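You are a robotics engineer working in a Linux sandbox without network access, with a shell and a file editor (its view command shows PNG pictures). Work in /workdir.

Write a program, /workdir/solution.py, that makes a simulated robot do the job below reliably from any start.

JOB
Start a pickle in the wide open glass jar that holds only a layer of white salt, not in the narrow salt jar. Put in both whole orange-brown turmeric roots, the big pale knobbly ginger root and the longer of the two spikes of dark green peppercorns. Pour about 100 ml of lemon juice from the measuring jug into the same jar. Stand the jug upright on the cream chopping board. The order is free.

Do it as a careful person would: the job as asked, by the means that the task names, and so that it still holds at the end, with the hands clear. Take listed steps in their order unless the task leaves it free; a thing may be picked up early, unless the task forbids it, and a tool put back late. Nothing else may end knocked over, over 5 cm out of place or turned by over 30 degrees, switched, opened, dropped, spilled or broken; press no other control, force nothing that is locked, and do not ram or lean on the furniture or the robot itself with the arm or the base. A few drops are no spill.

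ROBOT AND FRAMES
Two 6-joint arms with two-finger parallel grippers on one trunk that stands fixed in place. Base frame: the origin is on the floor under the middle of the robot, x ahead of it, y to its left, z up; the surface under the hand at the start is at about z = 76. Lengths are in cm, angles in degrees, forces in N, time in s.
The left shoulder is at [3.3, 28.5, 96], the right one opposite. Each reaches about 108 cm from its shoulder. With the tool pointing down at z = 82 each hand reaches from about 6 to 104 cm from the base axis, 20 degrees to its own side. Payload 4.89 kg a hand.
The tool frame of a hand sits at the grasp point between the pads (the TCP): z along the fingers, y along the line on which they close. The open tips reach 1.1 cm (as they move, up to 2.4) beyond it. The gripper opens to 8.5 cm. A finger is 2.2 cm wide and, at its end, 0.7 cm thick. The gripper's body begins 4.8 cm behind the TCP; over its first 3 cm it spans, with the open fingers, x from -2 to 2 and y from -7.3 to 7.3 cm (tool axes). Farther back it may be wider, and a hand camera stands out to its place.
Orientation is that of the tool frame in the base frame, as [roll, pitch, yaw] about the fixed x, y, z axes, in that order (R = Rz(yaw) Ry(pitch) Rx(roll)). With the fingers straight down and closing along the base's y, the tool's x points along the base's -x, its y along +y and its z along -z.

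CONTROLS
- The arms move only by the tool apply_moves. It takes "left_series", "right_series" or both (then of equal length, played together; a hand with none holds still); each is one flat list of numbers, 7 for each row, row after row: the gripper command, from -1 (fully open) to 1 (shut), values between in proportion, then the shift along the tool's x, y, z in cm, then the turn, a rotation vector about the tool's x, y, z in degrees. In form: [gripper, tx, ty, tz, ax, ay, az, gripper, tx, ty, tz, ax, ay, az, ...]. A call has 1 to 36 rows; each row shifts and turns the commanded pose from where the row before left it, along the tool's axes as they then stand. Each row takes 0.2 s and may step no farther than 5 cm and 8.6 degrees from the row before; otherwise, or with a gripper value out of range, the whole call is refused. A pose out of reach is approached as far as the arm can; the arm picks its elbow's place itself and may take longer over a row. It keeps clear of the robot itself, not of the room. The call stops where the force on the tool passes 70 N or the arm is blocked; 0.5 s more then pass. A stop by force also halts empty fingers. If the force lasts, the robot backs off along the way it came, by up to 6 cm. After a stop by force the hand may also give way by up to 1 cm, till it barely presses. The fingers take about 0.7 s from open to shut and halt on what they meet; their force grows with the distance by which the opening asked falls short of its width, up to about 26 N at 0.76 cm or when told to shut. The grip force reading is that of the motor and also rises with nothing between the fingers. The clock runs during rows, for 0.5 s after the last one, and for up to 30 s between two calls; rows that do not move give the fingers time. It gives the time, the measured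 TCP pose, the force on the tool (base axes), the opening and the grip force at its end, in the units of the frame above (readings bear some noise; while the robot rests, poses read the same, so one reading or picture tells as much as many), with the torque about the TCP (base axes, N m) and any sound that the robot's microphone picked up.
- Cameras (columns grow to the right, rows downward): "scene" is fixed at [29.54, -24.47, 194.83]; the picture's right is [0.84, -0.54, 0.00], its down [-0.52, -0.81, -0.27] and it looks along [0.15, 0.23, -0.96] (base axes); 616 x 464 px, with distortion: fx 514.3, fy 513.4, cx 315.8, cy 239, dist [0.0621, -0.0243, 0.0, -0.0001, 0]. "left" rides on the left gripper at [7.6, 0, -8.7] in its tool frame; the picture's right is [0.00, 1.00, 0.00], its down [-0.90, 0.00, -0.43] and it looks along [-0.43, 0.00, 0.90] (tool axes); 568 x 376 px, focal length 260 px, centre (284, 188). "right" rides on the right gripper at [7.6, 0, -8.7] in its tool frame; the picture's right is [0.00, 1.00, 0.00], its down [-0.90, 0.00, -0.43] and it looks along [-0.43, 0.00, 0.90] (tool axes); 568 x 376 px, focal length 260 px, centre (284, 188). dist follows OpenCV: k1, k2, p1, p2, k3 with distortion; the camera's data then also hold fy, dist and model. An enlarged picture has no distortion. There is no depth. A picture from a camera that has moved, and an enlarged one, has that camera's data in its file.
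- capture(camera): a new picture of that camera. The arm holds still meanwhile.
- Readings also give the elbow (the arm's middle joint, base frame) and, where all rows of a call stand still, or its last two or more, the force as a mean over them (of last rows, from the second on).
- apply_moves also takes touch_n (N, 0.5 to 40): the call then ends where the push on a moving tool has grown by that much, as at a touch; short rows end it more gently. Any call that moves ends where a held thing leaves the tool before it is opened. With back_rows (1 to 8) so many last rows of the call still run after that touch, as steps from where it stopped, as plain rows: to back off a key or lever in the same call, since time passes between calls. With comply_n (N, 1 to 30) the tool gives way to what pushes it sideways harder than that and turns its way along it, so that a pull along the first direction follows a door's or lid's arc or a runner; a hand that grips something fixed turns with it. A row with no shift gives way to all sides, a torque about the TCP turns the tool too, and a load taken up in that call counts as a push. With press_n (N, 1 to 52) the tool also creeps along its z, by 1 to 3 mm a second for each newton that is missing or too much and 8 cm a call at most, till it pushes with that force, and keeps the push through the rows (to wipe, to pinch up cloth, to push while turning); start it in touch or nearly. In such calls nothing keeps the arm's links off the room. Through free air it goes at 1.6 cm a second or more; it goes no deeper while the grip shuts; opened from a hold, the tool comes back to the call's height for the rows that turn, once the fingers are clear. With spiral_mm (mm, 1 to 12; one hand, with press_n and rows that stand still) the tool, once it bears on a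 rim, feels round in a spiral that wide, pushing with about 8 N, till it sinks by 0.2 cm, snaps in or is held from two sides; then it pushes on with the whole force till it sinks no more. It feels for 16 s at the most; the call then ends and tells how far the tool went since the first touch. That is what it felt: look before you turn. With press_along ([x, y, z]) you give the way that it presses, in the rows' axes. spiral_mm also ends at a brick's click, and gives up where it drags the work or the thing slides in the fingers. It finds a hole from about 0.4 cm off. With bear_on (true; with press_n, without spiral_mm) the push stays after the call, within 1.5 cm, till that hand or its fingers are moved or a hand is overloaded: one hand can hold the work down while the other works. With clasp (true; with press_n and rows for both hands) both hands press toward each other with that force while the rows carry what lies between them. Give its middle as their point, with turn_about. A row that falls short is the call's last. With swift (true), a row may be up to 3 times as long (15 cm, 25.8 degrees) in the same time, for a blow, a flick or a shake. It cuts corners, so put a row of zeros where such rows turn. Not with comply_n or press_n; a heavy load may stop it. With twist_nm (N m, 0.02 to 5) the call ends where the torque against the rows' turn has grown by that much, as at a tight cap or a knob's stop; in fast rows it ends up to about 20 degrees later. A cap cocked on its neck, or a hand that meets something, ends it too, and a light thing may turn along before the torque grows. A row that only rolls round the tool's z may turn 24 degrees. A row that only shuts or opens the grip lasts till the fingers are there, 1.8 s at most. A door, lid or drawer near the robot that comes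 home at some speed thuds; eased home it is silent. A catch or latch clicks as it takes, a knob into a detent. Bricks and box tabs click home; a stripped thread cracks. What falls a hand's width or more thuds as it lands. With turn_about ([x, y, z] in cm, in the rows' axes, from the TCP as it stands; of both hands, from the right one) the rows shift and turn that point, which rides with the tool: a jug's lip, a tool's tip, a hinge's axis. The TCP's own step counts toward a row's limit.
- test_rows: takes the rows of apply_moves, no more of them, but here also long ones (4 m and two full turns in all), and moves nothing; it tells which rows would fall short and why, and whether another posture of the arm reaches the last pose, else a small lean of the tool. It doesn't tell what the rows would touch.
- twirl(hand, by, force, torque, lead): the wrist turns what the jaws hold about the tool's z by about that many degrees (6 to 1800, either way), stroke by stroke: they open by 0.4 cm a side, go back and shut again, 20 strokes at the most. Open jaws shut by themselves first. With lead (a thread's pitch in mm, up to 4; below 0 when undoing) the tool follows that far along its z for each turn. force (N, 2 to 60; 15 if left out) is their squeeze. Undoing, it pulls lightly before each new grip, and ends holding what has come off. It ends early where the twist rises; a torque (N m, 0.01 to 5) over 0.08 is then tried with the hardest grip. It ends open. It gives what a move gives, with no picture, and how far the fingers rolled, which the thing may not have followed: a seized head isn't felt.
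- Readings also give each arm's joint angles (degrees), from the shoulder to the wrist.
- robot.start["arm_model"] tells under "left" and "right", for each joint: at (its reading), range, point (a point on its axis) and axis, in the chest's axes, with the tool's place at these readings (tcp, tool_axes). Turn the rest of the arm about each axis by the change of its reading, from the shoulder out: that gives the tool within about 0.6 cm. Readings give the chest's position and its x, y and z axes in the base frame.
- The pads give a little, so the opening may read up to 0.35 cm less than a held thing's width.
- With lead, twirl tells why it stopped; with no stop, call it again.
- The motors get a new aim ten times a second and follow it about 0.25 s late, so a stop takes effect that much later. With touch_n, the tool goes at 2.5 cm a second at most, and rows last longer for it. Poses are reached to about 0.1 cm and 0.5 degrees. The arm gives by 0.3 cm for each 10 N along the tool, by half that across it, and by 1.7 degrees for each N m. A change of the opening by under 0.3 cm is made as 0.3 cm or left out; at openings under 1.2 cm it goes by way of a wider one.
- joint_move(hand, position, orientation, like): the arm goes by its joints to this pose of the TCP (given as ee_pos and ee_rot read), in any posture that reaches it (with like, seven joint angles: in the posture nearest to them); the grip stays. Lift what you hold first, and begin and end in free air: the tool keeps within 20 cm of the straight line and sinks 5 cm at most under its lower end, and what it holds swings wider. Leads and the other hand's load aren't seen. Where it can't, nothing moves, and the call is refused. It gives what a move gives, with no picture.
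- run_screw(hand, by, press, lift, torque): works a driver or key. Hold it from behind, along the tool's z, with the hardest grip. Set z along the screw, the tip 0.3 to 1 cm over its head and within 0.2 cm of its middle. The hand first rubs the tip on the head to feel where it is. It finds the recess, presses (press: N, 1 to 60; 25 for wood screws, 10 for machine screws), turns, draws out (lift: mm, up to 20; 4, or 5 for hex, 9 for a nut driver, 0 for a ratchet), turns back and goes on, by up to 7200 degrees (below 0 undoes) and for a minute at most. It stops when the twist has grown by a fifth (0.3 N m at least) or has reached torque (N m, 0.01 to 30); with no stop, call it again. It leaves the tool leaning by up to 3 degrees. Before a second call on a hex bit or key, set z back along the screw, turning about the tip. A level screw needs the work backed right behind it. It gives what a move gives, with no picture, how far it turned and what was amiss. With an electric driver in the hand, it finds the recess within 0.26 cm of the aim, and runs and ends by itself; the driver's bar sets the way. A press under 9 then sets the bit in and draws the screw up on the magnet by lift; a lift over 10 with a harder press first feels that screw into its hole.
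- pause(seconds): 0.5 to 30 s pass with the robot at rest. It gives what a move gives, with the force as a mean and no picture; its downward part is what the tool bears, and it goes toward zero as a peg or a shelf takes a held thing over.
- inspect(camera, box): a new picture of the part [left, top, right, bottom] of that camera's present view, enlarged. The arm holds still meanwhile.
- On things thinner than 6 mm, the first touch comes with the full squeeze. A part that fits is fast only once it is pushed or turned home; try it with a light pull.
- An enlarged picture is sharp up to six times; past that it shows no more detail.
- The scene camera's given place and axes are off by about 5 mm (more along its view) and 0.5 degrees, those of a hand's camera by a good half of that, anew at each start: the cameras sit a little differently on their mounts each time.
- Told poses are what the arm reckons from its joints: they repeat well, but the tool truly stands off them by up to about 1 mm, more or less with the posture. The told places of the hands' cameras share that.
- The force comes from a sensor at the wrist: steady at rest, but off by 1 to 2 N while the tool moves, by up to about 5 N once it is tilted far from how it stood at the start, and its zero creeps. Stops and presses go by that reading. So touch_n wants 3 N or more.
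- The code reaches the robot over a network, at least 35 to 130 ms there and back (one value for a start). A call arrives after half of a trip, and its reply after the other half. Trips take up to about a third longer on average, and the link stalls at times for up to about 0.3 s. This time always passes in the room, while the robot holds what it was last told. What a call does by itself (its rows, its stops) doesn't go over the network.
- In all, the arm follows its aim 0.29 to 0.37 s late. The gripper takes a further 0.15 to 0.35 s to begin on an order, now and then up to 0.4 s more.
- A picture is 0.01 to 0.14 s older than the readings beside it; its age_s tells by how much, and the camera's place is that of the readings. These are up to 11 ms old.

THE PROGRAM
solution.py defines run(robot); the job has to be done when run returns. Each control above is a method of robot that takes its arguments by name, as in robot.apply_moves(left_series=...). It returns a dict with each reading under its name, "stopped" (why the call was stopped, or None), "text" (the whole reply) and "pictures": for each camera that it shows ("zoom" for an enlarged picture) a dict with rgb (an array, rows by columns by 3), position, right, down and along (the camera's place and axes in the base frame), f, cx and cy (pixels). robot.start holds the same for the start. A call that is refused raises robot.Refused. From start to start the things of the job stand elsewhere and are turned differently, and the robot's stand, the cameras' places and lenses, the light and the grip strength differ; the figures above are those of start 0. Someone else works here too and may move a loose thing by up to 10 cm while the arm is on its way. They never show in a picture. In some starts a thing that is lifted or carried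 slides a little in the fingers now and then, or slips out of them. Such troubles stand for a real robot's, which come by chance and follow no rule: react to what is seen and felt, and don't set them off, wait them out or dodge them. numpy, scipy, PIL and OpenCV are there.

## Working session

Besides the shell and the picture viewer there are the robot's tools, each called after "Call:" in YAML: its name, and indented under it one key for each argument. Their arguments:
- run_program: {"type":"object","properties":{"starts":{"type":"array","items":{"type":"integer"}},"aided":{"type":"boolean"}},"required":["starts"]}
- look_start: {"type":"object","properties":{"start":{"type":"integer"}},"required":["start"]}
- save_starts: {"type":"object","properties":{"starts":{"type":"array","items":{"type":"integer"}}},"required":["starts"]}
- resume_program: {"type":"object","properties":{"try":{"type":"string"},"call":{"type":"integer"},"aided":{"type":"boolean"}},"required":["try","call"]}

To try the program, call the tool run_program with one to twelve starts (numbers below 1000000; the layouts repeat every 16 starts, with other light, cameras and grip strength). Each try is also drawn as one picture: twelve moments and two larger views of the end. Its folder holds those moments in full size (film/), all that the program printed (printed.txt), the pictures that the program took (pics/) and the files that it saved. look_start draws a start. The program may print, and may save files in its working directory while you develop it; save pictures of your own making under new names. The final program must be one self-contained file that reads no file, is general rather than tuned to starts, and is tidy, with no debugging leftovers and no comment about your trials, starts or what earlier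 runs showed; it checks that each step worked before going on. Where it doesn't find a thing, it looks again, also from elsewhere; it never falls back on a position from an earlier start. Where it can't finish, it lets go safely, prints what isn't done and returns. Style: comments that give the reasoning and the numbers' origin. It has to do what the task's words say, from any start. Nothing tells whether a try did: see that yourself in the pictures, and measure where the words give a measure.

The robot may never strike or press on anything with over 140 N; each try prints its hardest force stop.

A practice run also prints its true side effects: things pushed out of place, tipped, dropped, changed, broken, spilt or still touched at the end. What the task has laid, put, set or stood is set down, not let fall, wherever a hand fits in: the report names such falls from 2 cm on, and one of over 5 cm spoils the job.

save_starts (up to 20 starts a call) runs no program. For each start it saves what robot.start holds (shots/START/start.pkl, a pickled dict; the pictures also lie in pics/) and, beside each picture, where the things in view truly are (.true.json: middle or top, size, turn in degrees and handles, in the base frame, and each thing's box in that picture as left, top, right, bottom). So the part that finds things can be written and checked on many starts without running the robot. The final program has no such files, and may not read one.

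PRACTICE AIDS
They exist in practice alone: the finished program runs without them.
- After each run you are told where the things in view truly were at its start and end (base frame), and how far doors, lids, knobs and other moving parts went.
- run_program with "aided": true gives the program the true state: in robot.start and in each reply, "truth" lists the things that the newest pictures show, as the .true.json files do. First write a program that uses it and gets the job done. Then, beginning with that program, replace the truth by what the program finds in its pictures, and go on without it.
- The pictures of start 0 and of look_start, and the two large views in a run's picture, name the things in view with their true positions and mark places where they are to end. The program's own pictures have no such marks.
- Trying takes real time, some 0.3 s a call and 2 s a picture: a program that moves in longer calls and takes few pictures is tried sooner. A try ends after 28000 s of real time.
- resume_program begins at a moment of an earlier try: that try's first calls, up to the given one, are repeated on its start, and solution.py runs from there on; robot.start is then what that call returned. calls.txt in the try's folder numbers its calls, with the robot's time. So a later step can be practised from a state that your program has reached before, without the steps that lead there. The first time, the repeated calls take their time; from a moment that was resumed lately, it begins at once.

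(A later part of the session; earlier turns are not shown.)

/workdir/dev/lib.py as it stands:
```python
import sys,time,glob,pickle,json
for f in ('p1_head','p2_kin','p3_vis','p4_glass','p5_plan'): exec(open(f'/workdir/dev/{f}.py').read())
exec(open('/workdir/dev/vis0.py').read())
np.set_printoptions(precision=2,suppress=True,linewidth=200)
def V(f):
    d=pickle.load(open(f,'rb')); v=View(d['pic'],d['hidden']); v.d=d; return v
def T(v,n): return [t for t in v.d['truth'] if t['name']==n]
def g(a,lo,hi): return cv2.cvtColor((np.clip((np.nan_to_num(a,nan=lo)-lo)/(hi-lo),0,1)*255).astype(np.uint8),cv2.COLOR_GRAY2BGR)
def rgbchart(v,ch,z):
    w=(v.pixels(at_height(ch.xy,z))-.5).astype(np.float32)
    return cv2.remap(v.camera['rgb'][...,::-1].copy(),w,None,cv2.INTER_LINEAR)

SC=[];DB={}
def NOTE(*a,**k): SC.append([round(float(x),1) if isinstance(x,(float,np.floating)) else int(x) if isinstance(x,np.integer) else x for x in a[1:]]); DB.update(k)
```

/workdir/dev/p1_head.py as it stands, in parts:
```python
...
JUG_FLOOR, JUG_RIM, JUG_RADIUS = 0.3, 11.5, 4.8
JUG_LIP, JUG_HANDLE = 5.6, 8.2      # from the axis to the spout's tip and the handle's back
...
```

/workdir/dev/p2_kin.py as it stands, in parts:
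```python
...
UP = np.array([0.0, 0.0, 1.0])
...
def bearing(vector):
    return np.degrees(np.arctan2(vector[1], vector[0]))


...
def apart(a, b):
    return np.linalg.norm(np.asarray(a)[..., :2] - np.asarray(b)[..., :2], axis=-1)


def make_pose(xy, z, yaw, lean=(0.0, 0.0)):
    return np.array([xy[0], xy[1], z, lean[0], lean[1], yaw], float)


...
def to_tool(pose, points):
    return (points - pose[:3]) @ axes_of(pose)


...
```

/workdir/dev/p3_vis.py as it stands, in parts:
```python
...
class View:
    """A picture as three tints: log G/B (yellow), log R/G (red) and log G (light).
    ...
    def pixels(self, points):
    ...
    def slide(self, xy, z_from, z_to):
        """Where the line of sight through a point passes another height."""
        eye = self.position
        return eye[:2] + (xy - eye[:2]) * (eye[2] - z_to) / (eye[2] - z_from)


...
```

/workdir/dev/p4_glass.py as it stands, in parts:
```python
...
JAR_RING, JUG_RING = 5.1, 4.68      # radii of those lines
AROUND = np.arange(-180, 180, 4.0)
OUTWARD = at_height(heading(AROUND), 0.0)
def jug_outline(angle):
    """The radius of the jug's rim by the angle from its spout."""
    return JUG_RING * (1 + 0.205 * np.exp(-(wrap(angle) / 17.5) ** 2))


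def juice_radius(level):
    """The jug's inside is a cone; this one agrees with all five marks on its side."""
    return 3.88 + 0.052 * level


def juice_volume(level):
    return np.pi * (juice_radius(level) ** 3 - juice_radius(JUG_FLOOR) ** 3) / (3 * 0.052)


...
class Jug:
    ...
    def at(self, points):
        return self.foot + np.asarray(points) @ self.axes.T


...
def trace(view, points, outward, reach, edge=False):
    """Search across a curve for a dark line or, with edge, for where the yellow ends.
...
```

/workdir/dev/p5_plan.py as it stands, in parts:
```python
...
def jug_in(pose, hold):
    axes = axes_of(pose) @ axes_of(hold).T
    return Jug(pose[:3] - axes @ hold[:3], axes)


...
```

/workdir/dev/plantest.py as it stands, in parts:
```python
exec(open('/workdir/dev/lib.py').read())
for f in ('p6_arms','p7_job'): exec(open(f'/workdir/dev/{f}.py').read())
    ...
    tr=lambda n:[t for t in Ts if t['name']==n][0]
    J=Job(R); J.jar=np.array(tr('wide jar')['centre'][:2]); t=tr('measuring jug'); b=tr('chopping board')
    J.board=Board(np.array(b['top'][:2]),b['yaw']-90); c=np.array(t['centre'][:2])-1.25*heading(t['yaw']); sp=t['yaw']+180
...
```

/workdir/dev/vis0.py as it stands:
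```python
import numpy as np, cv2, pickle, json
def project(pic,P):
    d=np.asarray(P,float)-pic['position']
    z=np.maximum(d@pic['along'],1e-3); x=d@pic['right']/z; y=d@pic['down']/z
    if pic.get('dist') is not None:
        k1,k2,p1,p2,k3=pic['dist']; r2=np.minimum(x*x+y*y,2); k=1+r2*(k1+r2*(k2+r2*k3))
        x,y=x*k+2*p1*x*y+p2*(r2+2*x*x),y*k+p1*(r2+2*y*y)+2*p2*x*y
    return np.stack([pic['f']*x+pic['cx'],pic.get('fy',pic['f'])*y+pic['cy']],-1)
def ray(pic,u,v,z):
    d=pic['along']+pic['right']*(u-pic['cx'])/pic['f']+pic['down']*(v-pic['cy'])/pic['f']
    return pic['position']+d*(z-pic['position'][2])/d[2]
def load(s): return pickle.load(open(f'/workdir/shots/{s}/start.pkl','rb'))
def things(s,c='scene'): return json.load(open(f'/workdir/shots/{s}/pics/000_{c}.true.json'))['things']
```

```bash
cd /workdir; for s in 13 14 16 17 18 19 20 22 28 31 33 36; do echo "== $s"; grep -E "\] +(jug|approach|clamp|poured|set)|flat" runs/015_start$s/log.txt | sed 's/array//g;s/  */ /g' | awk '/clamp/{c++; if(c%3!=0) next} {print}' | cut -c1-140; done | head -230
```

```text
== 13
[282] jug [52.9 -0.84 76. ] -72.21 316.81
[285] jug [52.91 -0.83 76. ] -72.3 317.26
[285] jug 317.04 0.0
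[293] approach left 90.0 (([-0.11, 0.07, 0. ]), 1.5181161088963222, 321.2935050409145)
[314] clamp 3.96 (([-0.1 , -4.81, 3.77]), ([-0.11, 1.45, 2.99]), 2)
[326] poured -180 317.04 56.43 (([-0.02, -4.8 , 3.77]), ([-0.13, 1.46, 3. ]), 37)
[348] set True 0.23 [0.1, 0.2, -1.6] (([-0.03, -4.84, 3.75]), ([-0.12, 1.42, 2.94]), 2)
[365] jug [ 78.35 -16.06 76.8 ] -58.31 229.61
[368] jug [ 78.38 -16.08 76.8 ] -58.3 228.26
[368] jug 228.94 88.1
[380] approach left 90.0 (([-0.14, -0.01, 0. ]), 0.9424894412124161, 232.13361491660595)
[403] clamp 3.96 (([-0.04, -4.77, 3.53]), ([-0.03, 1.48, 2.64]), 1)
[415] poured -180 228.94 57.4 (([ 0.04, -4.65, 4.02]), ([-0.03, 1.53, 2.99]), 46)
[436] set True 0.38 [0.0, 0.7, -1.7] (([ 0.01, -4.72, 4.01]), ([-0.02, 1.52, 2.88]), 0)
[454] jug [ 77.99 -17.27 76.8 ] -45.09 185.21
[457] jug [ 77.99 -17.3 76.8 ] -45.05 183.64
[457] jug 184.42 132.61
[460] jug [ 77.99 -17.3 76.8 ] -45.11 182.39
[462] jug [ 77.99 -17.3 76.8 ] -45.05 183.2
[462] jug 182.79 134.24
== 14
[268] jug [38.73 5.01 76. ] -157.69 293.89
[270] jug [38.74 5.01 76. ] -157.69 292.33
[270] jug 293.11 0.0
[275] approach left 90.0 (([-0.1 , 0.03, 0. ]), 2.2288239307841593, 281.16082346046113)
[295] clamp 3.96 (([-0.03, -4.74, 3.62]), ([-0.12, 1.53, 2.83]), 1)
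[307] poured -180 293.11 58.41 (([-0.03, -4.74, 3.65]), ([-0.1 , 1.42, 2.77]), 39)
[331] set True 0.09 [0.8, 0.1, -2.1] (([-0.09, -4.8 , 3.65]), ([-0.19, 1.48, 2.79]), 1)
[349] jug [ 83.11 -11.68 76.8 ] -26.03 195.49
[352] jug [ 83.12 -11.7 76.8 ] -26.2 195.34
[352] jug 195.41 97.7
[355] jug [ 83.11 -11.7 76.8 ] -26.06 195.45
[357] jug [ 83.11 -11.7 76.8 ] -26.1 195.6
[357] jug 195.53 97.58
== 16
[233] jug [40.01 -4.68 76. ] 78.16 337.07
[236] jug [40. -4.7 76. ] 78.51 336.98
[236] jug 337.03 0.0
[240] approach left 90.0 (([ 0., -0., 0.]), 1.5392506627104297, 336.55919338036426)
[260] clamp 3.96 (([ 0.07, -4.82, 4.12]), ([0.1 , 1.43, 3.16]), 1)
[272] poured -180 337.03 54.81 (([ 0.08, -4.76, 4.23]), ([0.09, 1.46, 3.22]), 36)
[293] set True 0.42 [-0.4, 0.1, -0.8] (([ 0.01, -4.67, 4.18]), ([0.12, 1.55, 3.14]), 1)
[302] jug [ 77.64 -12.64 76.8 ] -60.73 233.35
[304] jug [ 77.64 -12.65 76.8 ] -61.21 232.89
[304] jug 233.12 103.91
[307] jug [ 77.64 -12.64 76.8 ] -61.22 233.35
[309] jug [ 77.64 -12.64 76.8 ] -61.07 232.84
[309] jug 233.09 103.93
== 17
[359] jug [47.21 -3.39 76. ] -15.86 247.98
[361] jug [47.21 -3.39 76. ] -15.92 246.09
[361] jug 247.04 0.0
[368] approach left -90.0 (([ 0.02, -0. , 0. ]), -0.8975888474376177, 244.329156266343)
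[390] clamp 3.95 (([0.15, 4.84, 3.59]), ([ 0.33, -1.43, 2.88]), 2)
[403] poured 50 247.04 62.48 (([0.03, 4.86, 3.59]), ([ 0.33, -1.46, 2.81]), 42)
[419] set True 0.14 [-0.7, 0.0, -1.9] (([0.16, 4.86, 3.63]), ([ 0.47, -1.42, 2.86]), 2)
[429] jug [46.78 -3.52 76. ] -17.34 165.15
[431] jug [46.8 -3.52 76. ] -17.33 165.01
[431] jug 165.08 81.96
[434] approach left -90.0 (([0.03, 0.04, 0. ]), -0.7747000355383875, 167.3343078668946)
[456] clamp 3.95 (([0.02, 4.8 , 3.58]), ([ 0.06, -1.47, 2.67]), 0)
[468] poured 50 165.08 64.12 (([-0.02, 4.77, 3.53]), ([ 0.11, -1.44, 2.59]), 50)
[483] set True -0.02 [-0.9, -0.4, -1.5] (([0.08, 4.84, 3.59]), ([ 0.17, -1.43, 2.59]), 0)
[493] jug [46.65 -3.48 76. ] -17.84 121.77
[495] jug [46.66 -3.47 76. ] -17.94 121.92
[495] jug 121.85 125.19
[497] jug [46.66 -3.47 76. ] -17.85 121.86
[500] jug [46.66 -3.47 76. ] -17.81 121.72
[500] jug 121.79 125.25
[510] approach right 90.0 (([ 0.04, -0. , 0. ]), 1.0605787135377795, 141.3730972827139)
[540] set True 0.23 [-0.3, 0.3, -0.8] (([ 0.1 , -4.71, 3.76]), ([0.29, 1.59, 2.73]), 0)
[550] jug [ 88.32 -22.42 76.8 ] -42.46 119.93
[552] jug [ 88.31 -22.38 76.8 ] -42.75 117.35
[552] jug 118.64 128.4
== 18
[279] jug [31.63 0.23 76. ] 179.84 292.59
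[281] jug [31.63 0.23 76. ] 179.78 292.38
[281] jug 292.49 0.0
[287] approach left 90.0 (([-0.02, 0.06, 0. ]), -11.503798542952921, 298.4065044416274)
[312] clamp 3.97 (([-0.05, -4.8 , 3.53]), ([-0.03, 1.52, 2.63]), 2)
[324] poured -60 292.49 58.47 (([-0.07, -4.75, 3.51]), ([-0.04, 1.52, 2.71]), 39)
[344] set True -0.02 [-0.3, 0.6, -0.8] (([-0.02, -4.79, 3.5 ]), ([-0.1 , 1.48, 2.69]), 2)
[354] jug [ 79.23 -12.17 76.8 ] -55.88 209.47
[357] jug [ 79.24 -12.18 76.8 ] -56.48 208.43
[357] jug 208.95 83.54
[362] approach left 90.0 (([ 0.09, -0.05, 0. ]), -2.00450521398605, 212.97591771344574)
[382] clamp 3.97 (([ 0.01, -4.72, 4.14]), ([-0.26, 1.53, 2.99]), 1)
[394] poured -60 208.95 59.84 (([-0.04, -4.72, 4.06]), ([-0.2 , 1.58, 3.03]), 48)
[414] set True 0.58 [0.0, 0.5, -1.5] (([-0. , -4.65, 4.08]), ([-0.24, 1.51, 3.09]), 1)
[423] jug [ 77.57 -12.43 76.8 ] -61.49 156.78
[426] jug [ 77.56 -12.45 76.8 ] -61.43 157.13
[426] jug 156.95 135.54
[428] jug [ 77.57 -12.45 76.8 ] -61.38 157.01
[430] jug [ 77.57 -12.45 76.8 ] -61.42 157.16
[430] jug 157.09 135.4
== 19
[219] jug [67.81 -0.66 76. ] 14.51 252.08
[221] jug [67.82 -0.7 76. ] 14.33 252.74
[221] jug 252.41 0.0
[231] approach left 90.0 (([-0.13, 0.03, 0. ]), 1.7475056150445596, 261.085931555662)
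[257] clamp 3.99 (([-0.02, -4.78, 3.68]), ([-0.14, 1.49, 2.98]), 2)
[269] poured -180 252.41 61.98 (([-0.04, -4.77, 3.72]), ([-0.15, 1.49, 2.98]), 42)
[292] set True 0.54 [-0.5, 0.7, -0.3] (([-0.16, -4.68, 4.08]), ([-0.4 , 1.5 , 3.04]), 0)
[301] jug [92.65 10.51 76.8 ] -36.18 167.73
[303] jug [92.67 10.53 76.8 ] -36.16 167.89
[303] jug 167.81 84.6
[307] approach left 90.0 (([-0. , 0.01, 0. ]), -1.7372666354609692, 176.55571502558587)
[332] clamp 3.92 (([-0.2 , -4.76, 3.87]), ([-0.59, 1.49, 2.82]), 0)
Trouble: the fingers are not flat on the jug's handle and wall.
[346] set True 0.3 [0.1, 0.4, -1.5] (([-0.19, -4.7 , 3.79]), ([-0.61, 1.55, 2.81]), 1)
[370] jug [92.39 10.65 76.8 ] -39.78 167.03
[372] jug [92.41 10.65 76.8 ] -39.49 166.73
[372] jug 166.88 85.53
[376] approach left 90.0 (([0.06, 0.01, 0. ]), -3.919227467728774, 178.45953890265238)
[401] clamp 3.95 (([-0.03, -4.81, 3.49]), ([-0.17, 1.44, 2.66]), 2)
[412] poured -180 166.88 63.28 (([-0.13, -4.73, 3.67]), ([-0.5 , 1.53, 2.77]), 50)
[434] set True 0.09 [0.1, 0.4, -1.1] (([-0.14, -4.79, 3.66]), ([-0.59, 1.53, 2.71]), 0)
[443] jug [91.14 11.9 76.8 ] -47.84 143.58
[446] jug [91.14 11.91 76.8 ] -47.86 144.25
[446] jug 143.91 108.5
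[448] jug [91.16 11.91 76.8 ] -47.86 143.67
[450] jug [91.15 11.93 76.8 ] -47.76 142.96
[450] jug 143.31 109.1
== 20
[245] jug [53.1 -0.18 76. ] 150.23 278.62
[248] jug [53.13 -0.16 76. ] 150.26 278.17
[248] jug 278.39 0.0
[258] approach left -90.0 (([-0.16, -0.08, 0. ]), 1.6902971161738947, 284.9340723704421)
[283] clamp 3.97 (([-0.04, 4.77, 3.98]), ([ 0.05, -1.51, 3.09]), 1)
[295] poured 40 278.39 59.67 (([-0.04, 4.78, 4. ]), ([ 0.04, -1.51, 3.19]), 40)
[312] set True 0.42 [0.3, -0.1, -2.3] (([0.01, 4.72, 4.02]), ([ 0.07, -1.52, 3.13]), 1)
[322] jug [53.27 -0.3 76. ] 149.93 198.16
[324] jug [53.28 -0.29 76. ] 150.14 196.72
[324] jug 197.44 80.95
[328] approach left -90.0 (([-0.02, 0. , 0. ]), 3.2264412864378755, 203.59149467872024)
[354] clamp 3.97 (([0.07, 4.8 , 3.59]), ([ 0.19, -1.48, 2.73]), 1)
[366] poured 40 197.44 61.3 (([0.08, 4.74, 3.61]), ([ 0.18, -1.51, 2.76]), 47)
[383] set True 0.01 [0.7, -0.1, -1.4] (([0.08, 4.73, 3.63]), ([ 0.23, -1.54, 2.71]), 1)
[393] jug [53.38 -0.3 76. ] 149.4 161.51
[395] jug [53.35 -0.3 76. ] 149.37 161.69
[395] jug 161.6 116.79
[398] jug [53.35 -0.31 76. ] 149.35 161.68
[400] jug [53.35 -0.3 76. ] 149.37 161.99
[400] jug 161.83 116.56
[411] approach right 90.0 (([0.17, 0.02, 0. ]), 1.6970296730966652, 162.3999120029107)
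[443] set True 0.25 [0.4, 0.4, -2.0] (([ 0.02, -4.78, 3.77]), ([-0.14, 1.52, 3.06]), 2)
[453] jug [ 87.62 -17.34 76.8 ] -25.18 152.71
[456] jug [ 87.63 -17.34 76.8 ] -25.16 153.17
[456] jug 152.94 125.45
== 22
[278] jug [34.01 4.39 76. ] -72.99 242.49
[280] jug [34.03 4.41 76. ] -72.99 245.06
[280] jug 243.77 0.0
[284] approach left 90.0 (([-0.09, 0.03, 0. ]), 0.2871052815117423, 239.700505479326)
[306] clamp 3.96 (([ 0.13, -4.71, 3.53]), ([0.3 , 1.55, 2.73]), 1)
[318] poured -180 243.77 62.78 (([ 0.16, -4.72, 3.58]), ([0.26, 1.6 , 2.73]), 43)
[340] set True -0.01 [-0.5, 0.1, -1.7] (([-0.05, -4.73, 3.51]), ([0.17, 1.47, 2.7 ]), 2)
[349] jug [ 78.46 -12.7 76.8 ] -82.64 154.59
[352] jug [ 78.47 -12.69 76.8 ] -82.78 153.75
[352] jug 154.17 89.6
[356] approach left 90.0 (([ 0.02, -0.01, 0. ]), -1.8620830653390499, 158.21661410776562)
[377] clamp 3.96 (([ 0.07, -4.73, 3.47]), ([0.05, 1.53, 2.58]), 1)
[389] poured -180 154.17 63.74 (([ 0.05, -4.65, 3.5 ]), ([0.08, 1.57, 2.69]), 51)
[410] set True -0.06 [-0.6, -0.1, -2.0] (([-0.14, -4.73, 3.52]), ([-0.12, 1.46, 2.66]), 1)
[419] jug [ 77.57 -12.54 76.8 ] -60.56 129.65
[422] jug [ 77.56 -12.54 76.8 ] -60.6 129.85
[422] jug 129.75 114.02
[424] jug [ 77.57 -12.54 76.8 ] -60.62 129.37
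[427] jug [ 77.57 -12.54 76.8 ] -60.62 129.52
[427] jug 129.45 114.32
== 28
[223] jug [45.17 18.32 76. ] 83.45 309.95
[226] jug [45.17 18.33 76. ] 83.25 308.62
[226] jug 309.28 0.0
[229] approach left -90.0 (([-0.09, -0.04, 0. ]), 2.2732118172614832, 321.7291780136134)
[250] clamp 3.97 (([-0.03, 4.73, 4.04]), ([-0.04, -1.43, 3.17]), 1)
[262] poured -180 309.28 57.06 (([-0.01, 4.79, 3.94]), ([-0.11, -1.45, 3.1 ]), 38)
[290] set True 0.77 [0.2, 0.3, -2.7] (([-0.05, 4.7 , 4.27]), ([ 0. , -1.55, 3.18]), 1)
[299] jug [78.26 -7.52 76.8 ] -85.33 221.03
[302] jug [78.24 -7.52 76.8 ] -85.12 220.5
[302] jug 220.76 88.52
[309] approach left 90.0 (([0. , 0.03, 0. ]), 3.1329553712180314, 220.38653407689037)
[330] clamp 4.0 (([-0.02, -4.73, 3.53]), ([0.07, 1.52, 2.64]), 0)
[342] poured -180 220.76 58.0 (([ 0.06, -4.81, 3.53]), ([0.08, 1.45, 2.63]), 46)
[362] set True 0.84 [0.1, 0.9, -1.0] (([ 0.22, -4.67, 4.33]), ([0.85, 1.54, 3.26]), 1)
[372] jug [77.85 -7.95 76.8 ] -71.02 187.29
[376] jug [77.84 -7.95 76.8 ] -70.69 187.2
[376] jug 187.24 122.04
[380] jug [77.84 -7.94 76.8 ] -70.8 187.52
[382] jug [77.86 -7.94 76.8 ] -71.13 193.19
[384] jug [77.86 -7.94 76.8 ] -71.16 192.84
[384] jug 193.02 116.26
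== 31
[222] jug [42.55 3.8 76. ] -158.77 278.85
[224] jug [42.54 3.79 76. ] -158.78 278.66
[224] jug 278.76 0.0
[234] approach left 90.0 (([-0.04, -0.01, 0. ]), 0.6452609142521624, 275.5296059041125)
[253] clamp 3.97 (([ 0.09, -4.6 , 4.45]), ([-0.15, 1.64, 3.28]), 2)
[264] poured -180 278.76 59.64 (([-0.09, -4.53, 4.57]), ([-0.62, 1.62, 3.55]), 43)
[288] set True 0.96 [0.6, -0.2, -1.7] (([-0.36, -4.81, 4.51]), ([-0.88, 1.44, 3.57]), 1)
[305] jug [ 80.1 -17.83 76.8 ] -35.82 158.8
[309] jug [ 80.08 -17.83 76.8 ] -35.91 159.54
[309] jug 159.17 119.59
[311] jug [ 80.09 -17.84 76.8 ] -35.77 158.64
[314] jug [ 80.09 -17.83 76.8 ] -36.05 159.15
[314] jug 158.9 119.86
== 33
[219] jug [47.3 -3.37 76. ] -16.14 277.9
[221] jug [47.34 -3.38 76. ] -16.83 276.44
[221] jug 277.17 0.0
[228] approach left -90.0 (([-0.01, 0.07, 0. ]), -0.8332279163631711, 279.38431059166663)
[250] clamp 3.96 (([0.02, 4.8 , 3.58]), ([-0.05, -1.48, 2.71]), 1)
[262] poured 50 277.17 59.78 (([-0.13, 4.77, 3.8 ]), ([-0.32, -1.5 , 2.77]), 42)
[278] set True 1.07 [0.8, -0.4, -2.1] (([-0.21, 4.66, 4.59]), ([-0.92, -1.54, 3.58]), 1)
[287] jug [47.01 -3.36 76. ] -9.78 182.73
[289] jug [46.99 -3.34 76. ] -9.65 182.44
[289] jug 182.58 94.58
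[291] jug [46.99 -3.34 76. ] -9.79 182.3
[294] jug [46.99 -3.34 76. ] -9.36 182.16
[294] jug 182.23 94.94
[305] approach right 90.0 (([0.11, 0. , 0. ]), -1.8300870943834298, 198.75514400718257)
[334] set True 0.27 [0.4, 0.9, 0.2] (([ 0.01, -4.91, 3.78]), ([-0.02, 1.42, 2.99]), 1)
[344] jug [ 87.64 -22.26 76.8 ] -46.75 169.59
[346] jug [ 87.64 -22.24 76.8 ] -46.92 169.41
[346] jug 169.5 107.67
== 36
[248] jug [53.01 -0.34 76. ] 149.73 311.48
[250] jug [53.01 -0.35 76. ] 149.66 311.46
[250] jug 311.47 0.0
```

```bash
cd /workdir && cat > dev/pourdata.py <<'E'
exec(open('/workdir/dev/lib.py').read())
import re
src=open('/workdir/dev/p5_plan.py').read()
def kept(tilt,head):
    level = np.arange(JUG_FLOOR, JUG_RIM, 0.05) + 0.025
    radius, angle = juice_radius(level), np.radians(tilt)
    shore = JUG_LIP + ((level - JUG_RIM) * np.cos(angle) - head) / np.sin(angle)
    wet = np.arccos(np.clip(shore / radius, -1, 1))
    return np.sum(radius ** 2 * (wet - np.sin(2 * wet) / 2)) * 0.05
def ttk(ml,head):
    t=np.arange(85.,5,-1); return np.interp(ml,[kept(x,head) for x in t],t)
num=lambda s:[float(x) for x in re.findall(r'-?\d+\.?\d*',s)]
rows=[]
for r in sorted(glob.glob('/workdir/runs/01[45]_*')):
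    head=0.8 if '014_' in r else 0.68
    L=open(r+'/log.txt').read().replace('array','').split('\n'); k=0
    for i,l in enumerate(L):
        if '] poured' not in l: continue
        t,spout,now,last,*P,tilt=num(l); k+=1
        nxt=[x for x in L[i:] if '] jug' in x]
        if not nxt: continue
        n=num(nxt[0]); left=n[-2]
        cl=[num(x) for x in L[:i] if '] clamp' in x][-3:]
        ap=[x for x in L[:i] if '] approach' in x][-1].split()[2:4]
        dry=ttk(now,head)-10
        rows.append((r[-11:],k,*ap,now,last,now-left,ttk(left,0.75)-last,tilt-dry,[c[-1] for c in cl],cl[0][1],cl[2][1],P[:3],P[3:]))
for k in (1,2):
  for r in rows:
    if r[1]==k: print(*[round(x,2) if isinstance(x,float) else x for x in r])
E
python3 dev/pourdata.py
```

```text
014_start10 1 right 90.0 279.91 60.42 102.46 -0.16 -0.21 [1.0, 1.0, 1.0] 3.96 3.96 [-0.08, -4.78, 3.69] [-0.26, 1.43, 2.79]
014_start11 1 left 90.0 262.69 61.93 123.73 1.82 1.38 [1.0, 1.0, 1.0] 3.96 3.92 [-0.24, -4.71, 3.93] [-0.84, 1.52, 2.92]
014_start12 1 left -90.0 257.25 62.43 106.21 0.2 -0.06 [1.0, 1.0, 0.0] 4.01 3.96 [-0.09, 4.71, 3.65] [-0.35, -1.53, 2.66]
/014_start5 1 left -90.0 248.76 63.21 120.15 1.54 0.26 [0.0, 0.0, 0.0] 3.97 3.97 [0.01, 4.76, 3.88] [0.12, -1.49, 2.86]
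/014_start7 1 left -90.0 298.05 58.87 113.32 0.77 0.34 [0.0, 0.0, 0.0] 3.95 3.95 [0.06, 4.72, 3.76] [-0.07, -1.5, 2.83]
/014_start8 1 left 90.0 335.47 55.8 108.91 0.36 -0.17 [0.0, 0.0, 0.0] 3.96 3.96 [0.01, -4.76, 3.84] [-0.02, 1.54, 2.88]
/014_start9 1 left -90.0 320.93 56.98 108.16 0.31 -0.57 [1.0, 1.0, 1.0] 3.95 3.95 [-0.06, 4.71, 3.66] [-0.08, -1.53, 2.78]
015_start13 1 left 90.0 317.04 56.43 88.1 -0.46 -0.99 [1.0, 2.0, 2.0] 3.96 3.96 [-0.02, -4.8, 3.77] [-0.13, 1.46, 3.0]
015_start14 1 left 90.0 293.11 58.41 97.7 0.32 -1.17 [1.0, 1.0, 1.0] 3.96 3.96 [-0.03, -4.74, 3.65] [-0.1, 1.42, 2.77]
015_start16 1 left 90.0 337.03 54.81 103.91 0.82 -0.04 [0.0, 1.0, 1.0] 3.96 3.96 [0.08, -4.76, 4.23] [0.09, 1.46, 3.22]
015_start17 1 left -90.0 247.04 62.48 81.96 -1.13 -2.0 [2.0, 2.0, 2.0] 3.95 3.95 [0.03, 4.86, 3.59] [0.33, -1.46, 2.81]
015_start18 1 left 90.0 292.49 58.47 83.54 -0.87 -1.23 [2.0, 1.0, 2.0] 4.0 3.97 [-0.07, -4.75, 3.51] [-0.04, 1.52, 2.71]
015_start19 1 left 90.0 252.41 61.98 84.6 -0.87 -1.57 [2.0, 2.0, 2.0] 3.99 3.99 [-0.04, -4.77, 3.72] [-0.15, 1.49, 2.98]
015_start20 1 left -90.0 278.39 59.67 80.95 -1.11 -1.44 [2.0, 1.0, 1.0] 3.97 3.97 [-0.04, 4.78, 4.0] [0.04, -1.51, 3.19]
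015_start22 1 left 90.0 243.77 62.78 89.6 -0.44 -1.27 [2.0, 2.0, 1.0] 4.0 3.96 [0.16, -4.72, 3.58] [0.26, 1.6, 2.73]
015_start28 1 left -90.0 309.28 57.06 88.52 -0.43 -0.71 [1.0, 1.0, 1.0] 3.97 3.97 [-0.01, 4.79, 3.94] [-0.11, -1.45, 3.1]
015_start31 1 left 90.0 278.76 59.64 119.59 2.24 1.59 [1.0, 2.0, 2.0] 3.97 3.97 [-0.09, -4.53, 4.57] [-0.62, 1.62, 3.55]
015_start33 1 left -90.0 277.17 59.78 94.59 0.04 0.45 [1.0, 1.0, 1.0] 3.96 3.96 [-0.13, 4.77, 3.8] [-0.32, -1.5, 2.77]
015_start36 1 left -90.0 311.47 56.88 103.97 0.84 0.49 [2.0, 2.0, 1.0] 3.99 3.96 [0.02, 4.74, 3.73] [-0.18, -1.43, 2.68]
015_start13 2 left 90.0 228.94 57.4 44.52 2.26 0.54 [1.0, 1.0, 1.0] 3.96 3.96 [0.04, -4.65, 4.02] [-0.03, 1.53, 2.99]
015_start17 2 left -90.0 165.08 64.12 43.23 1.3 -0.84 [1.0, 0.0, 0.0] 3.95 3.95 [-0.02, 4.77, 3.53] [0.11, -1.44, 2.59]
015_start18 2 left 90.0 208.95 59.84 52.0 2.24 0.91 [1.0, 1.0, 1.0] 3.97 3.97 [-0.04, -4.72, 4.06] [-0.2, 1.58, 3.03]
015_start19 2 left 90.0 166.88 63.28 22.97 0.01 -0.68 [1.0, 1.0, 2.0] 3.95 3.95 [-0.13, -4.73, 3.67] [-0.5, 1.53, 2.77]
015_start20 2 left -90.0 197.44 61.3 35.84 0.37 -1.05 [1.0, 1.0, 1.0] 3.97 3.97 [0.08, 4.74, 3.61] [0.18, -1.51, 2.76]
015_start22 2 left 90.0 154.17 63.74 24.42 0.9 -0.82 [0.0, 1.0, 1.0] 3.96 3.96 [0.05, -4.65, 3.5] [0.08, 1.57, 2.69]
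015_start28 2 left 90.0 220.76 58.0 33.52 1.42 -0.12 [0.0, 0.0, 0.0] 4.0 4.0 [0.06, -4.81, 3.53] [0.08, 1.45, 2.63]
```

```bash
cd /workdir && cat > dev/t.py <<'E'
exec(open('/workdir/dev/lib.py').read())
ims=[]
for r in ('015_start13','015_start18','015_start31','014_start5','014_start7','015_start28'):
    for f in sorted(glob.glob('runs/'+r+'/v*.pkl')):
        d=pickle.load(open(f,'rb'))
        if d['loaded'] and d['pic']['f']<275 and d['pose'][0]>70:
            im=np.ascontiguousarray(d['pic']['rgb'][...,::-1]); t=[t for t in d['truth'] if t['name']=='measuring jug'][0]
            y=to_tool(d['pose'],np.array(t['centre']))[1]
            im=im[80:376,:330] if y<0 else im[80:376,-330:]
            im=(np.clip(im/np.percentile(im,97),0,1)**.7*255).astype(np.uint8)
            im=cv2.resize(im,None,fx=1.9,fy=1.9,interpolation=cv2.INTER_CUBIC); cv2.putText(im,f"{r} {t['tilt']}",(4,14),0,.5,(0,255,0),1); ims.append(im); break
cv2.imwrite('/tmp/a.png',np.vstack([np.hstack(ims[i:i+3]) for i in range(0,len(ims),3)]))
E
python3 dev/t.py
```

```text
(no output)
```

View /tmp/a.png

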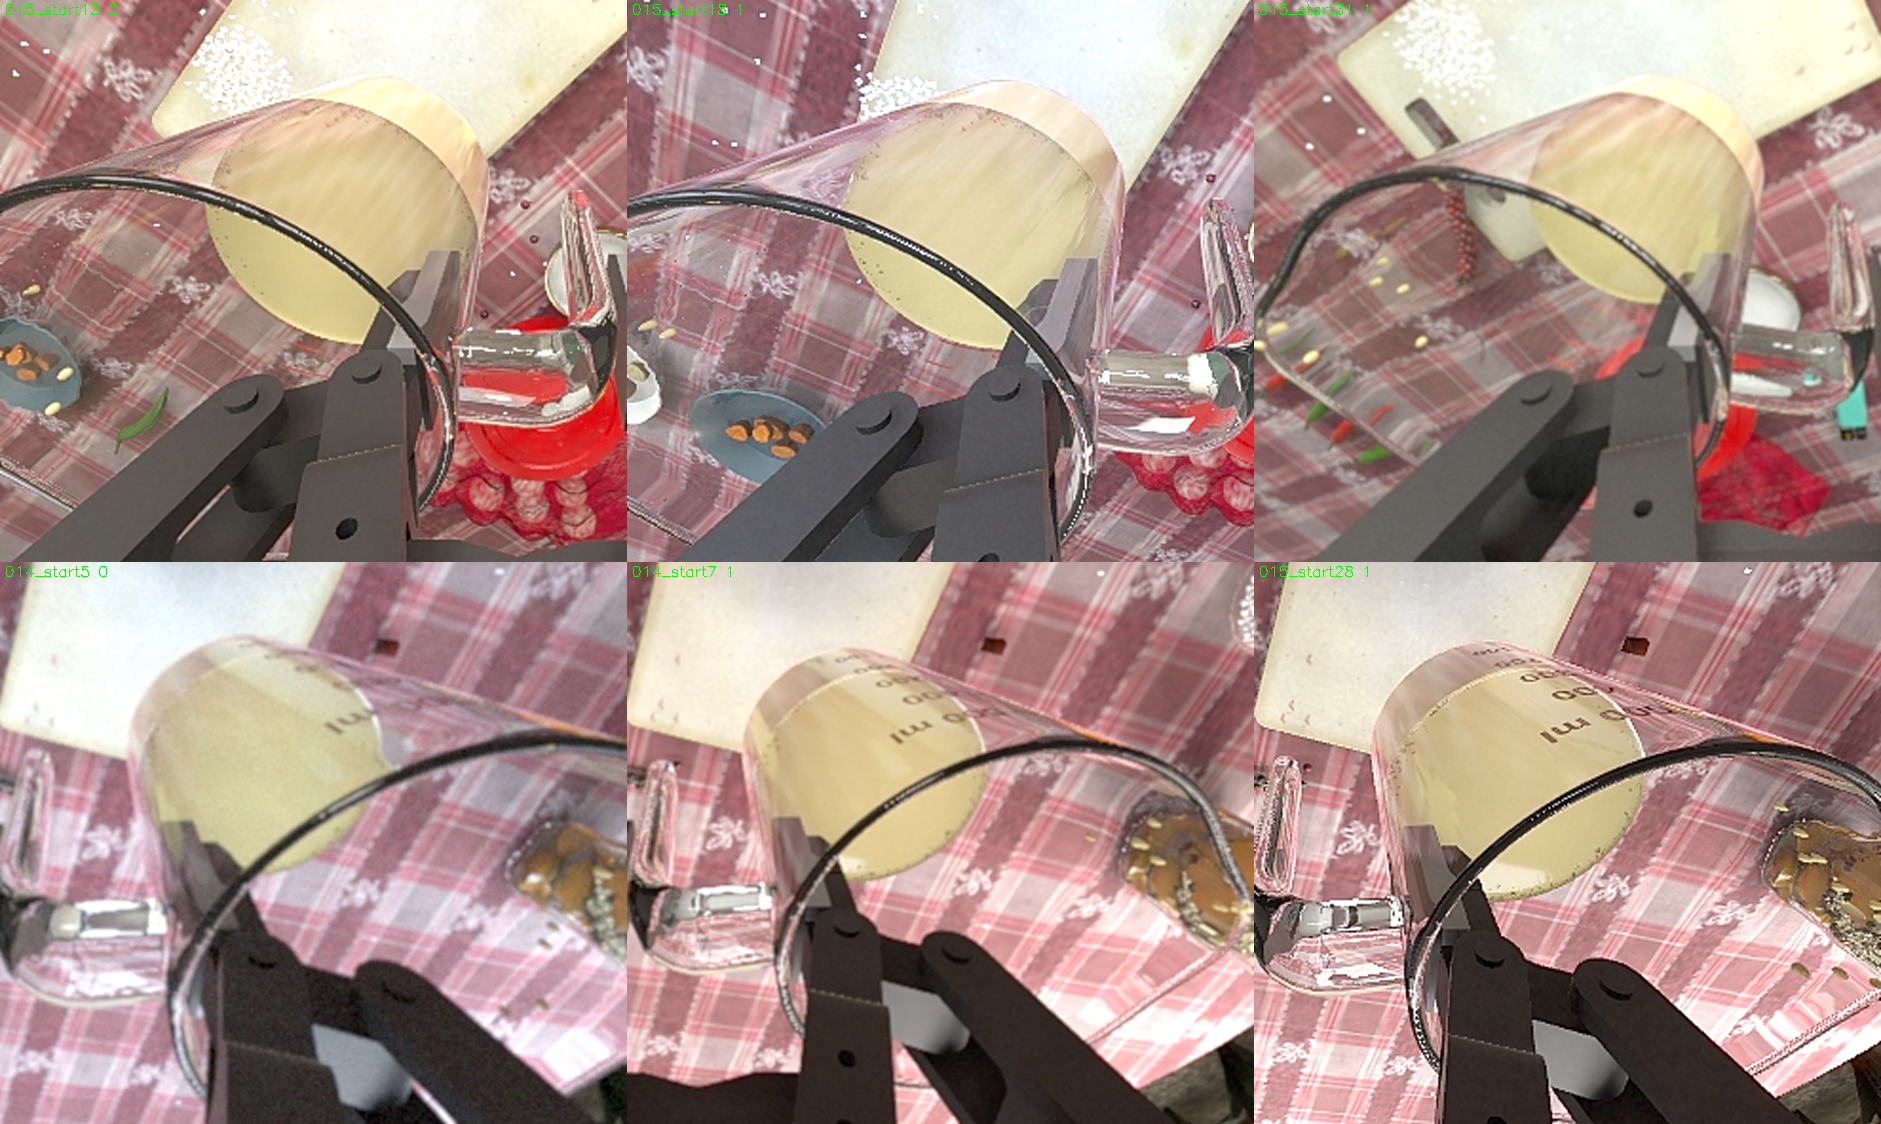

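```bash
cd /workdir && cat > dev/held.py <<'E'
exec(open('/workdir/dev/lib.py').read())
import re
def fit_held(view,guess,level,use_edge=0.0,prior=(0.5,0.15,0.7,3,3,4),dbg=None):
    eye=view.position
    pivot=guess.at([-JUG_RING,0,9.0])
    def moved(p):
        R=guess.axes@Rotation.from_rotvec(p[3:6],degrees=True).as_matrix()
        return Jug(pivot+guess.axes@p[[1,0,2]]-R@np.array([-JUG_RING,0,9.0]),R,level+p[6])
    def local(jug,pts,h):
        e=(eye-jug.foot)@jug.axes; q=(pts-jug.foot)@jug.axes
        return e[:2]+(q-e)[:,:2]*((h-e[2])/(q-e)[:,2])[:,None]
    def misfit(p,rim,edge):
        j=moved(p); r=local(j,rim,JUG_RIM); c=j.at(j.level*UP)
        off=[np.arctan((apart(r,[0,0])-jug_outline(bearing(r.T)))/0.06)]
        if use_edge: off.append(use_edge*np.arctan((apart(view.slide(edge[:,:2],edge[:,2:],c[2]),c)-juice_radius(j.level))/0.08))
        return np.concatenate(off+[p/[*prior,0.1]*0.4])
    outline=jug_outline(AROUND)[:,None]*OUTWARD+JUG_RIM*UP
    def tr(p,reach):
        j=moved(p); return trace(view,j.at(outline),OUTWARD@j.axes.T,reach)
    p=np.zeros(7)
    p[[0,2]]=max(product(np.arange(-.6,.7,.2),np.arange(-2,.7,.2)),key=lambda s:np.minimum(tr(np.array([s[0],0,s[1],0,0,0,0]),0.1)[1],.6).sum())
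    for reach in (0.4,0.3,0.15):
        rim,clear=tr(p,reach); rim=rim[clear>0.25]
        j=moved(p); ring=j.at(j.level*UP)+juice_radius(j.level)*OUTWARD
        edge,ec=trace(view,ring,OUTWARD,0.3,edge=True); edge=edge[(ec>0.1)&(np.sum((ring-eye)*OUTWARD,1)>2)]
        f=least_squares(misfit,p,args=(rim,edge)); p=f.x
    J=f.jac; sd=np.sqrt(np.diag(np.linalg.inv(J.T@J)))*np.std(f.fun[:len(rim)])
    if dbg is not None: dbg.update(rim=rim,edge=edge,jug=moved(p),outline=moved(p).at(outline))
    return p,len(rim),np.sum(np.abs(f.fun[:len(rim)])<.7),len(edge),sd[4]
if __name__=='__main__':
  exec(open('/workdir/dev/pourdata.py').read().split('for k in (1,2)')[0].split('\n',1)[1])
  res=[];ims=[]
  for r in sorted(glob.glob('/workdir/runs/01[45]_*')):
    L=open(r+'/log.txt').read().replace('array','').split('\n'); mine=[x for x in rows if x[0]==r[-11:]]
    pl=[l for l in L if '] poured' in l]; fs=sorted(glob.glob(r+'/v*.pkl')); D={f:pickle.load(open(f,'rb')) for f in fs}
    for l,row in zip(pl,mine):
        t=num(l)[0]; f=[f for f in fs if t<D[f]['time']<t+30 and D[f]['loaded']]
        if not f: continue
        d=D[f[0]]; tj=[t for t in d['truth'] if t['name']=='measuring jug'][0]; c=to_tool(d['pose'],np.array(tj['centre']))
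        hold=make_pose((-6.25,0),9.1,float(row[3]),(3.5,0)); guess=jug_in(d['pose'],hold)
        v=View(d['pic'],d['hidden'][:5]); left=row[4]-row[6]; lv=np.interp(left,juice_volume(np.arange(0,11,.1)),np.arange(0,11,.1))
        out=[]
        for ue in (0,0.7):
            dbg={}; p,n,ok,ne,sd=fit_held(v,guess,lv,ue,dbg=dbg); j=dbg['jug']; tilt=-np.degrees(np.arcsin(j.axes[2,0])); out.append(tilt)
            print(row[0],row[1],f'eff {row[7]:.2f} true {row[8]:.2f} slid {c[2]-row[12][2]:.2f}',p,n,ok,ne,f'sd {sd:.2f} tilt {tilt:.2f}')
        if abs(c[2]-row[12][2])<.2: res.append((row[1],row[7],row[8],*out))
        im=cv2.resize(np.ascontiguousarray(d['pic']['rgb'][...,::-1]),None,fx=1,fy=1)
        for P,col in ((dbg['outline'],(255,0,0)),(dbg['rim'],(0,255,0)),(dbg['edge'],(0,0,255))):
            for q in v.pixels(P): cv2.circle(im,(int(q[0]),int(q[1])),1,col,-1)
        ims.append(im)
  res=np.array(res); print(res); 
  for k in (3,4): print('vs true',np.mean(res[:,k]-res[:,2]),np.std(res[:,k]-res[:,2]),'vs eff',np.mean((res[:,k]-res[:,1])[res[:,0]==1]),np.std((res[:,k]-res[:,1])[res[:,0]==1]))
  ims=ims[:12]; cv2.imwrite('/tmp/a.png',np.vstack([np.hstack(ims[i:i+3]) for i in range(0,len(ims),3)]))
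E
python3 dev/held.py
```

```text
014_start10 1 eff -0.16 true -0.21 slid 0.29 [-0.03 -0.03 -0.02  0.72  1.74  1.06  0.  ] 22 20 26 sd 0.57 tilt 1.83
014_start10 1 eff -0.16 true -0.21 slid 0.29 [ 0.11  0.06 -0.08  1.61  1.68  0.43 -0.01] 22 19 25 sd 0.31 tilt 1.77
014_start11 1 eff 1.82 true 1.38 slid 0.29 [ 0.02 -0.09 -0.35 -0.72  0.18  0.12  0.  ] 19 18 29 sd 0.84 tilt 0.18
014_start11 1 eff 1.82 true 1.38 slid 0.29 [ 0.06 -0.18 -0.12  1.24  0.75  0.39 -0.08] 19 18 27 sd 0.31 tilt 0.75
014_start12 1 eff 0.20 true -0.06 slid -0.07 [-0.04 -0.03  0.14  0.57  0.26 -0.21  0.  ] 16 15 29 sd 0.88 tilt 0.46
014_start12 1 eff 0.20 true -0.06 slid -0.07 [-0.08 -0.13  0.35 -1.39  0.48 -0.52 -0.06] 16 15 25 sd 0.27 tilt 0.67
/014_start5 1 eff 1.54 true 0.26 slid -0.02 [ 0.12 -0.02  0.01  0.13 -0.66  0.63  0.  ] 12 11 25 sd 1.18 tilt -0.56
/014_start5 1 eff 1.54 true 0.26 slid -0.02 [-0.07  0.02  0.01 -2.4   0.15 -0.36 -0.04] 12 11 26 sd 0.30 tilt 0.25
/014_start7 1 eff 0.77 true 0.34 slid 0.45 [-0.28 -0.05 -0.54  2.67  2.65  3.82  0.  ] 24 24 13 sd 0.35 tilt 2.55
/014_start7 1 eff 0.77 true 0.34 slid 0.45 [-0.34  0.08 -0.35 -2.23  2.06  1.2   0.06] 25 23 23 sd 0.34 tilt 2.08
/014_start8 1 eff 0.36 true -0.17 slid -0.00 [-0.01 -0.08 -0.04 -2.14  1.36 -0.06  0.  ] 18 18 22 sd 0.89 tilt 1.36
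/014_start8 1 eff 0.36 true -0.17 slid -0.00 [ 0.06 -0.08  0.22  1.37 -0.09  0.37 -0.03] 18 16 22 sd 0.40 tilt -0.10
/014_start9 1 eff 0.31 true -0.57 slid -0.03 [-0.06 -0.03  0.05  1.05  0.74 -0.34  0.  ] 16 16 14 sd 0.66 tilt 0.44
/014_start9 1 eff 0.31 true -0.57 slid -0.03 [-0.13 -0.09  0.39 -2.69 -0.14 -0.81 -0.01] 16 16 18 sd 0.25 tilt -0.46
015_start13 1 eff -0.46 true -0.99 slid -0.02 [ 0.09 -0.06 -0.21 -0.63 -0.93  0.52  0.  ] 16 15 21 sd 1.13 tilt -1.12
015_start13 1 eff -0.46 true -0.99 slid -0.02 [ 0.18 -0.08  0.    2.39 -1.55  1.   -0.04] 16 16 20 sd 0.39 tilt -1.77
015_start13 2 eff 2.26 true 0.54 slid -0.04 [ 0.07 -0.02 -0.17 -0.04  1.2   0.39  0.  ] 17 17 24 sd 0.60 tilt 1.30
015_start13 2 eff 2.26 true 0.54 slid -0.04 [ 0.13  0.01 -0.07  1.75  0.55  0.65 -0.02] 17 16 24 sd 0.30 tilt 0.63
015_start14 1 eff 0.32 true -1.17 slid 0.02 [-0.02 -0.05 -0.04 -2.74  1.66 -0.1   0.  ] 18 18 12 sd 0.73 tilt 1.56
015_start14 1 eff 0.32 true -1.17 slid 0.02 [ 0.12  0.04  0.25  2.42 -0.78  0.62 -0.01] 17 17 23 sd 0.35 tilt -0.89
015_start16 1 eff 0.82 true -0.04 slid -0.08 [-0.04 -0.05 -0.34  1.16  1.14 -0.26  0.  ] 18 16 23 sd 1.03 tilt 1.04
015_start16 1 eff 0.82 true -0.04 slid -0.08 [ 0.01 -0.02 -0.27  2.72  1.01  0.01 -0.01] 18 15 24 sd 0.56 tilt 0.91
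015_start18 1 eff -0.87 true -1.23 slid -0.04 [ 0.07 -0.05  0.08 -0.66  0.19  0.38  0.  ] 15 14 24 sd 1.31 tilt 0.19
015_start18 1 eff -0.87 true -1.23 slid -0.04 [ 0.12 -0.    0.23  1.71 -0.87  0.66 -0.05] 15 14 23 sd 0.37 tilt -0.88
015_start18 2 eff 2.24 true 0.91 slid 0.01 [ 0.08 -0.03 -0.05  1.85  0.56  0.4   0.  ] 17 15 28 sd 1.17 tilt 0.85
015_start18 2 eff 2.24 true 0.91 slid 0.01 [ 0.08 -0.04 -0.07  1.51  1.36  0.42 -0.07] 17 15 28 sd 0.37 tilt 1.65
015_start19 1 eff -0.87 true -1.57 slid 0.33 [-0.98 -0.01 -0.08 -0.18  0.86 12.36  0.  ] 27 23 26 sd 0.69 tilt 1.21
015_start19 1 eff -0.87 true -1.57 slid 0.33 [-0.06 -0.06 -0.05  1.29  0.88  2.27 -0.03] 26 23 25 sd 0.31 tilt 1.16
015_start19 2 eff 0.01 true -0.68 slid 0.00 [-0.01 -0.07 -0.1  -3.22  0.02  0.24  0.  ] 23 22 16 sd 0.50 tilt 0.43
015_start19 2 eff 0.01 true -0.68 slid 0.00 [ 0.11 -0.13  0.24  0.87 -0.39  0.76 -0.06] 22 21 25 sd 0.29 tilt 0.01
015_start22 1 eff -0.44 true -1.27 slid -0.09 [ 0.03 -0.04  0.24  0.48 -1.12  0.16  0.  ] 17 17 26 sd 0.98 tilt -1.32
015_start22 1 eff -0.44 true -1.27 slid -0.09 [ 0.04 -0.12  0.38  1.3  -0.6   0.25 -0.02] 17 17 25 sd 0.27 tilt -0.80
015_start22 2 eff 0.90 true -0.82 slid 0.00 [ 0.03 -0.03  0.31 -0.17 -1.21  0.17  0.  ] 17 17 22 sd 0.86 tilt -1.01
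015_start22 2 eff 0.90 true -0.82 slid 0.00 [ 0.04 -0.18  0.53  1.09 -0.11  0.31 -0.02] 17 17 27 sd 0.23 tilt 0.09
015_start28 1 eff -0.43 true -0.71 slid 0.29 [-0.01 -0.05 -0.39  0.79  2.18 -0.05  0.  ] 17 16 23 sd 0.84 tilt 2.28
015_start28 1 eff -0.43 true -0.71 slid 0.29 [ 0.01 -0.2   0.05 -2.02  0.97  0.06 -0.15] 20 20 22 sd 0.21 tilt 1.08
015_start28 2 eff 1.42 true -0.12 slid 0.80 [-0.1  -0.05 -0.32 -0.25  0.98 -0.55  0.  ] 17 16 29 sd 0.80 tilt 1.27
015_start28 2 eff 1.42 true -0.12 slid 0.80 [-0.02  0.03 -0.29  1.59  0.59 -0.12  0.  ] 17 16 29 sd 0.30 tilt 0.90
015_start31 1 eff 2.24 true 1.59 slid -0.02 [ 0.39 -0.08 -0.52 -0.44  1.74 -3.95  0.  ] 29 27 26 sd 0.48 tilt 1.63
015_start31 1 eff 2.24 true 1.59 slid -0.02 [ 0.26  0.04 -0.6   0.85  0.84 -1.06 -0.08] 30 27 28 sd 0.21 tilt 0.75
[[ 1.    0.2  -0.06  0.46  0.67]
 [ 1.    1.54  0.26 -0.56  0.25]
 [ 1.    0.36 -0.17  1.36 -0.1 ]
 [ 1.    0.31 -0.57  0.44 -0.46]
 [ 1.   -0.46 -0.99 -1.12 -1.77]
 [ 2.    2.26  0.54  1.3   0.63]
 [ 1.    0.32 -1.17  1.56 -0.89]
 [ 1.    0.82 -0.04  1.04  0.91]
 [ 1.   -0.87 -1.23  0.19 -0.88]
 [ 2.    2.24  0.91  0.85  1.65]
 [ 2.    0.01 -0.68  0.43  0.01]
 [ 1.   -0.44 -1.27 -1.32 -0.8 ]
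 [ 2.    0.9  -0.82 -1.01  0.09]
 [ 1.    2.24  1.59  1.63  0.75]]
vs true 0.6395861216048987 0.8904290702367506 vs eff -0.033145724523012565 0.988561507172743
vs true 0.2698620605888885 0.5358079428375268 vs eff -0.6315995934589821 0.6495587940388263
```

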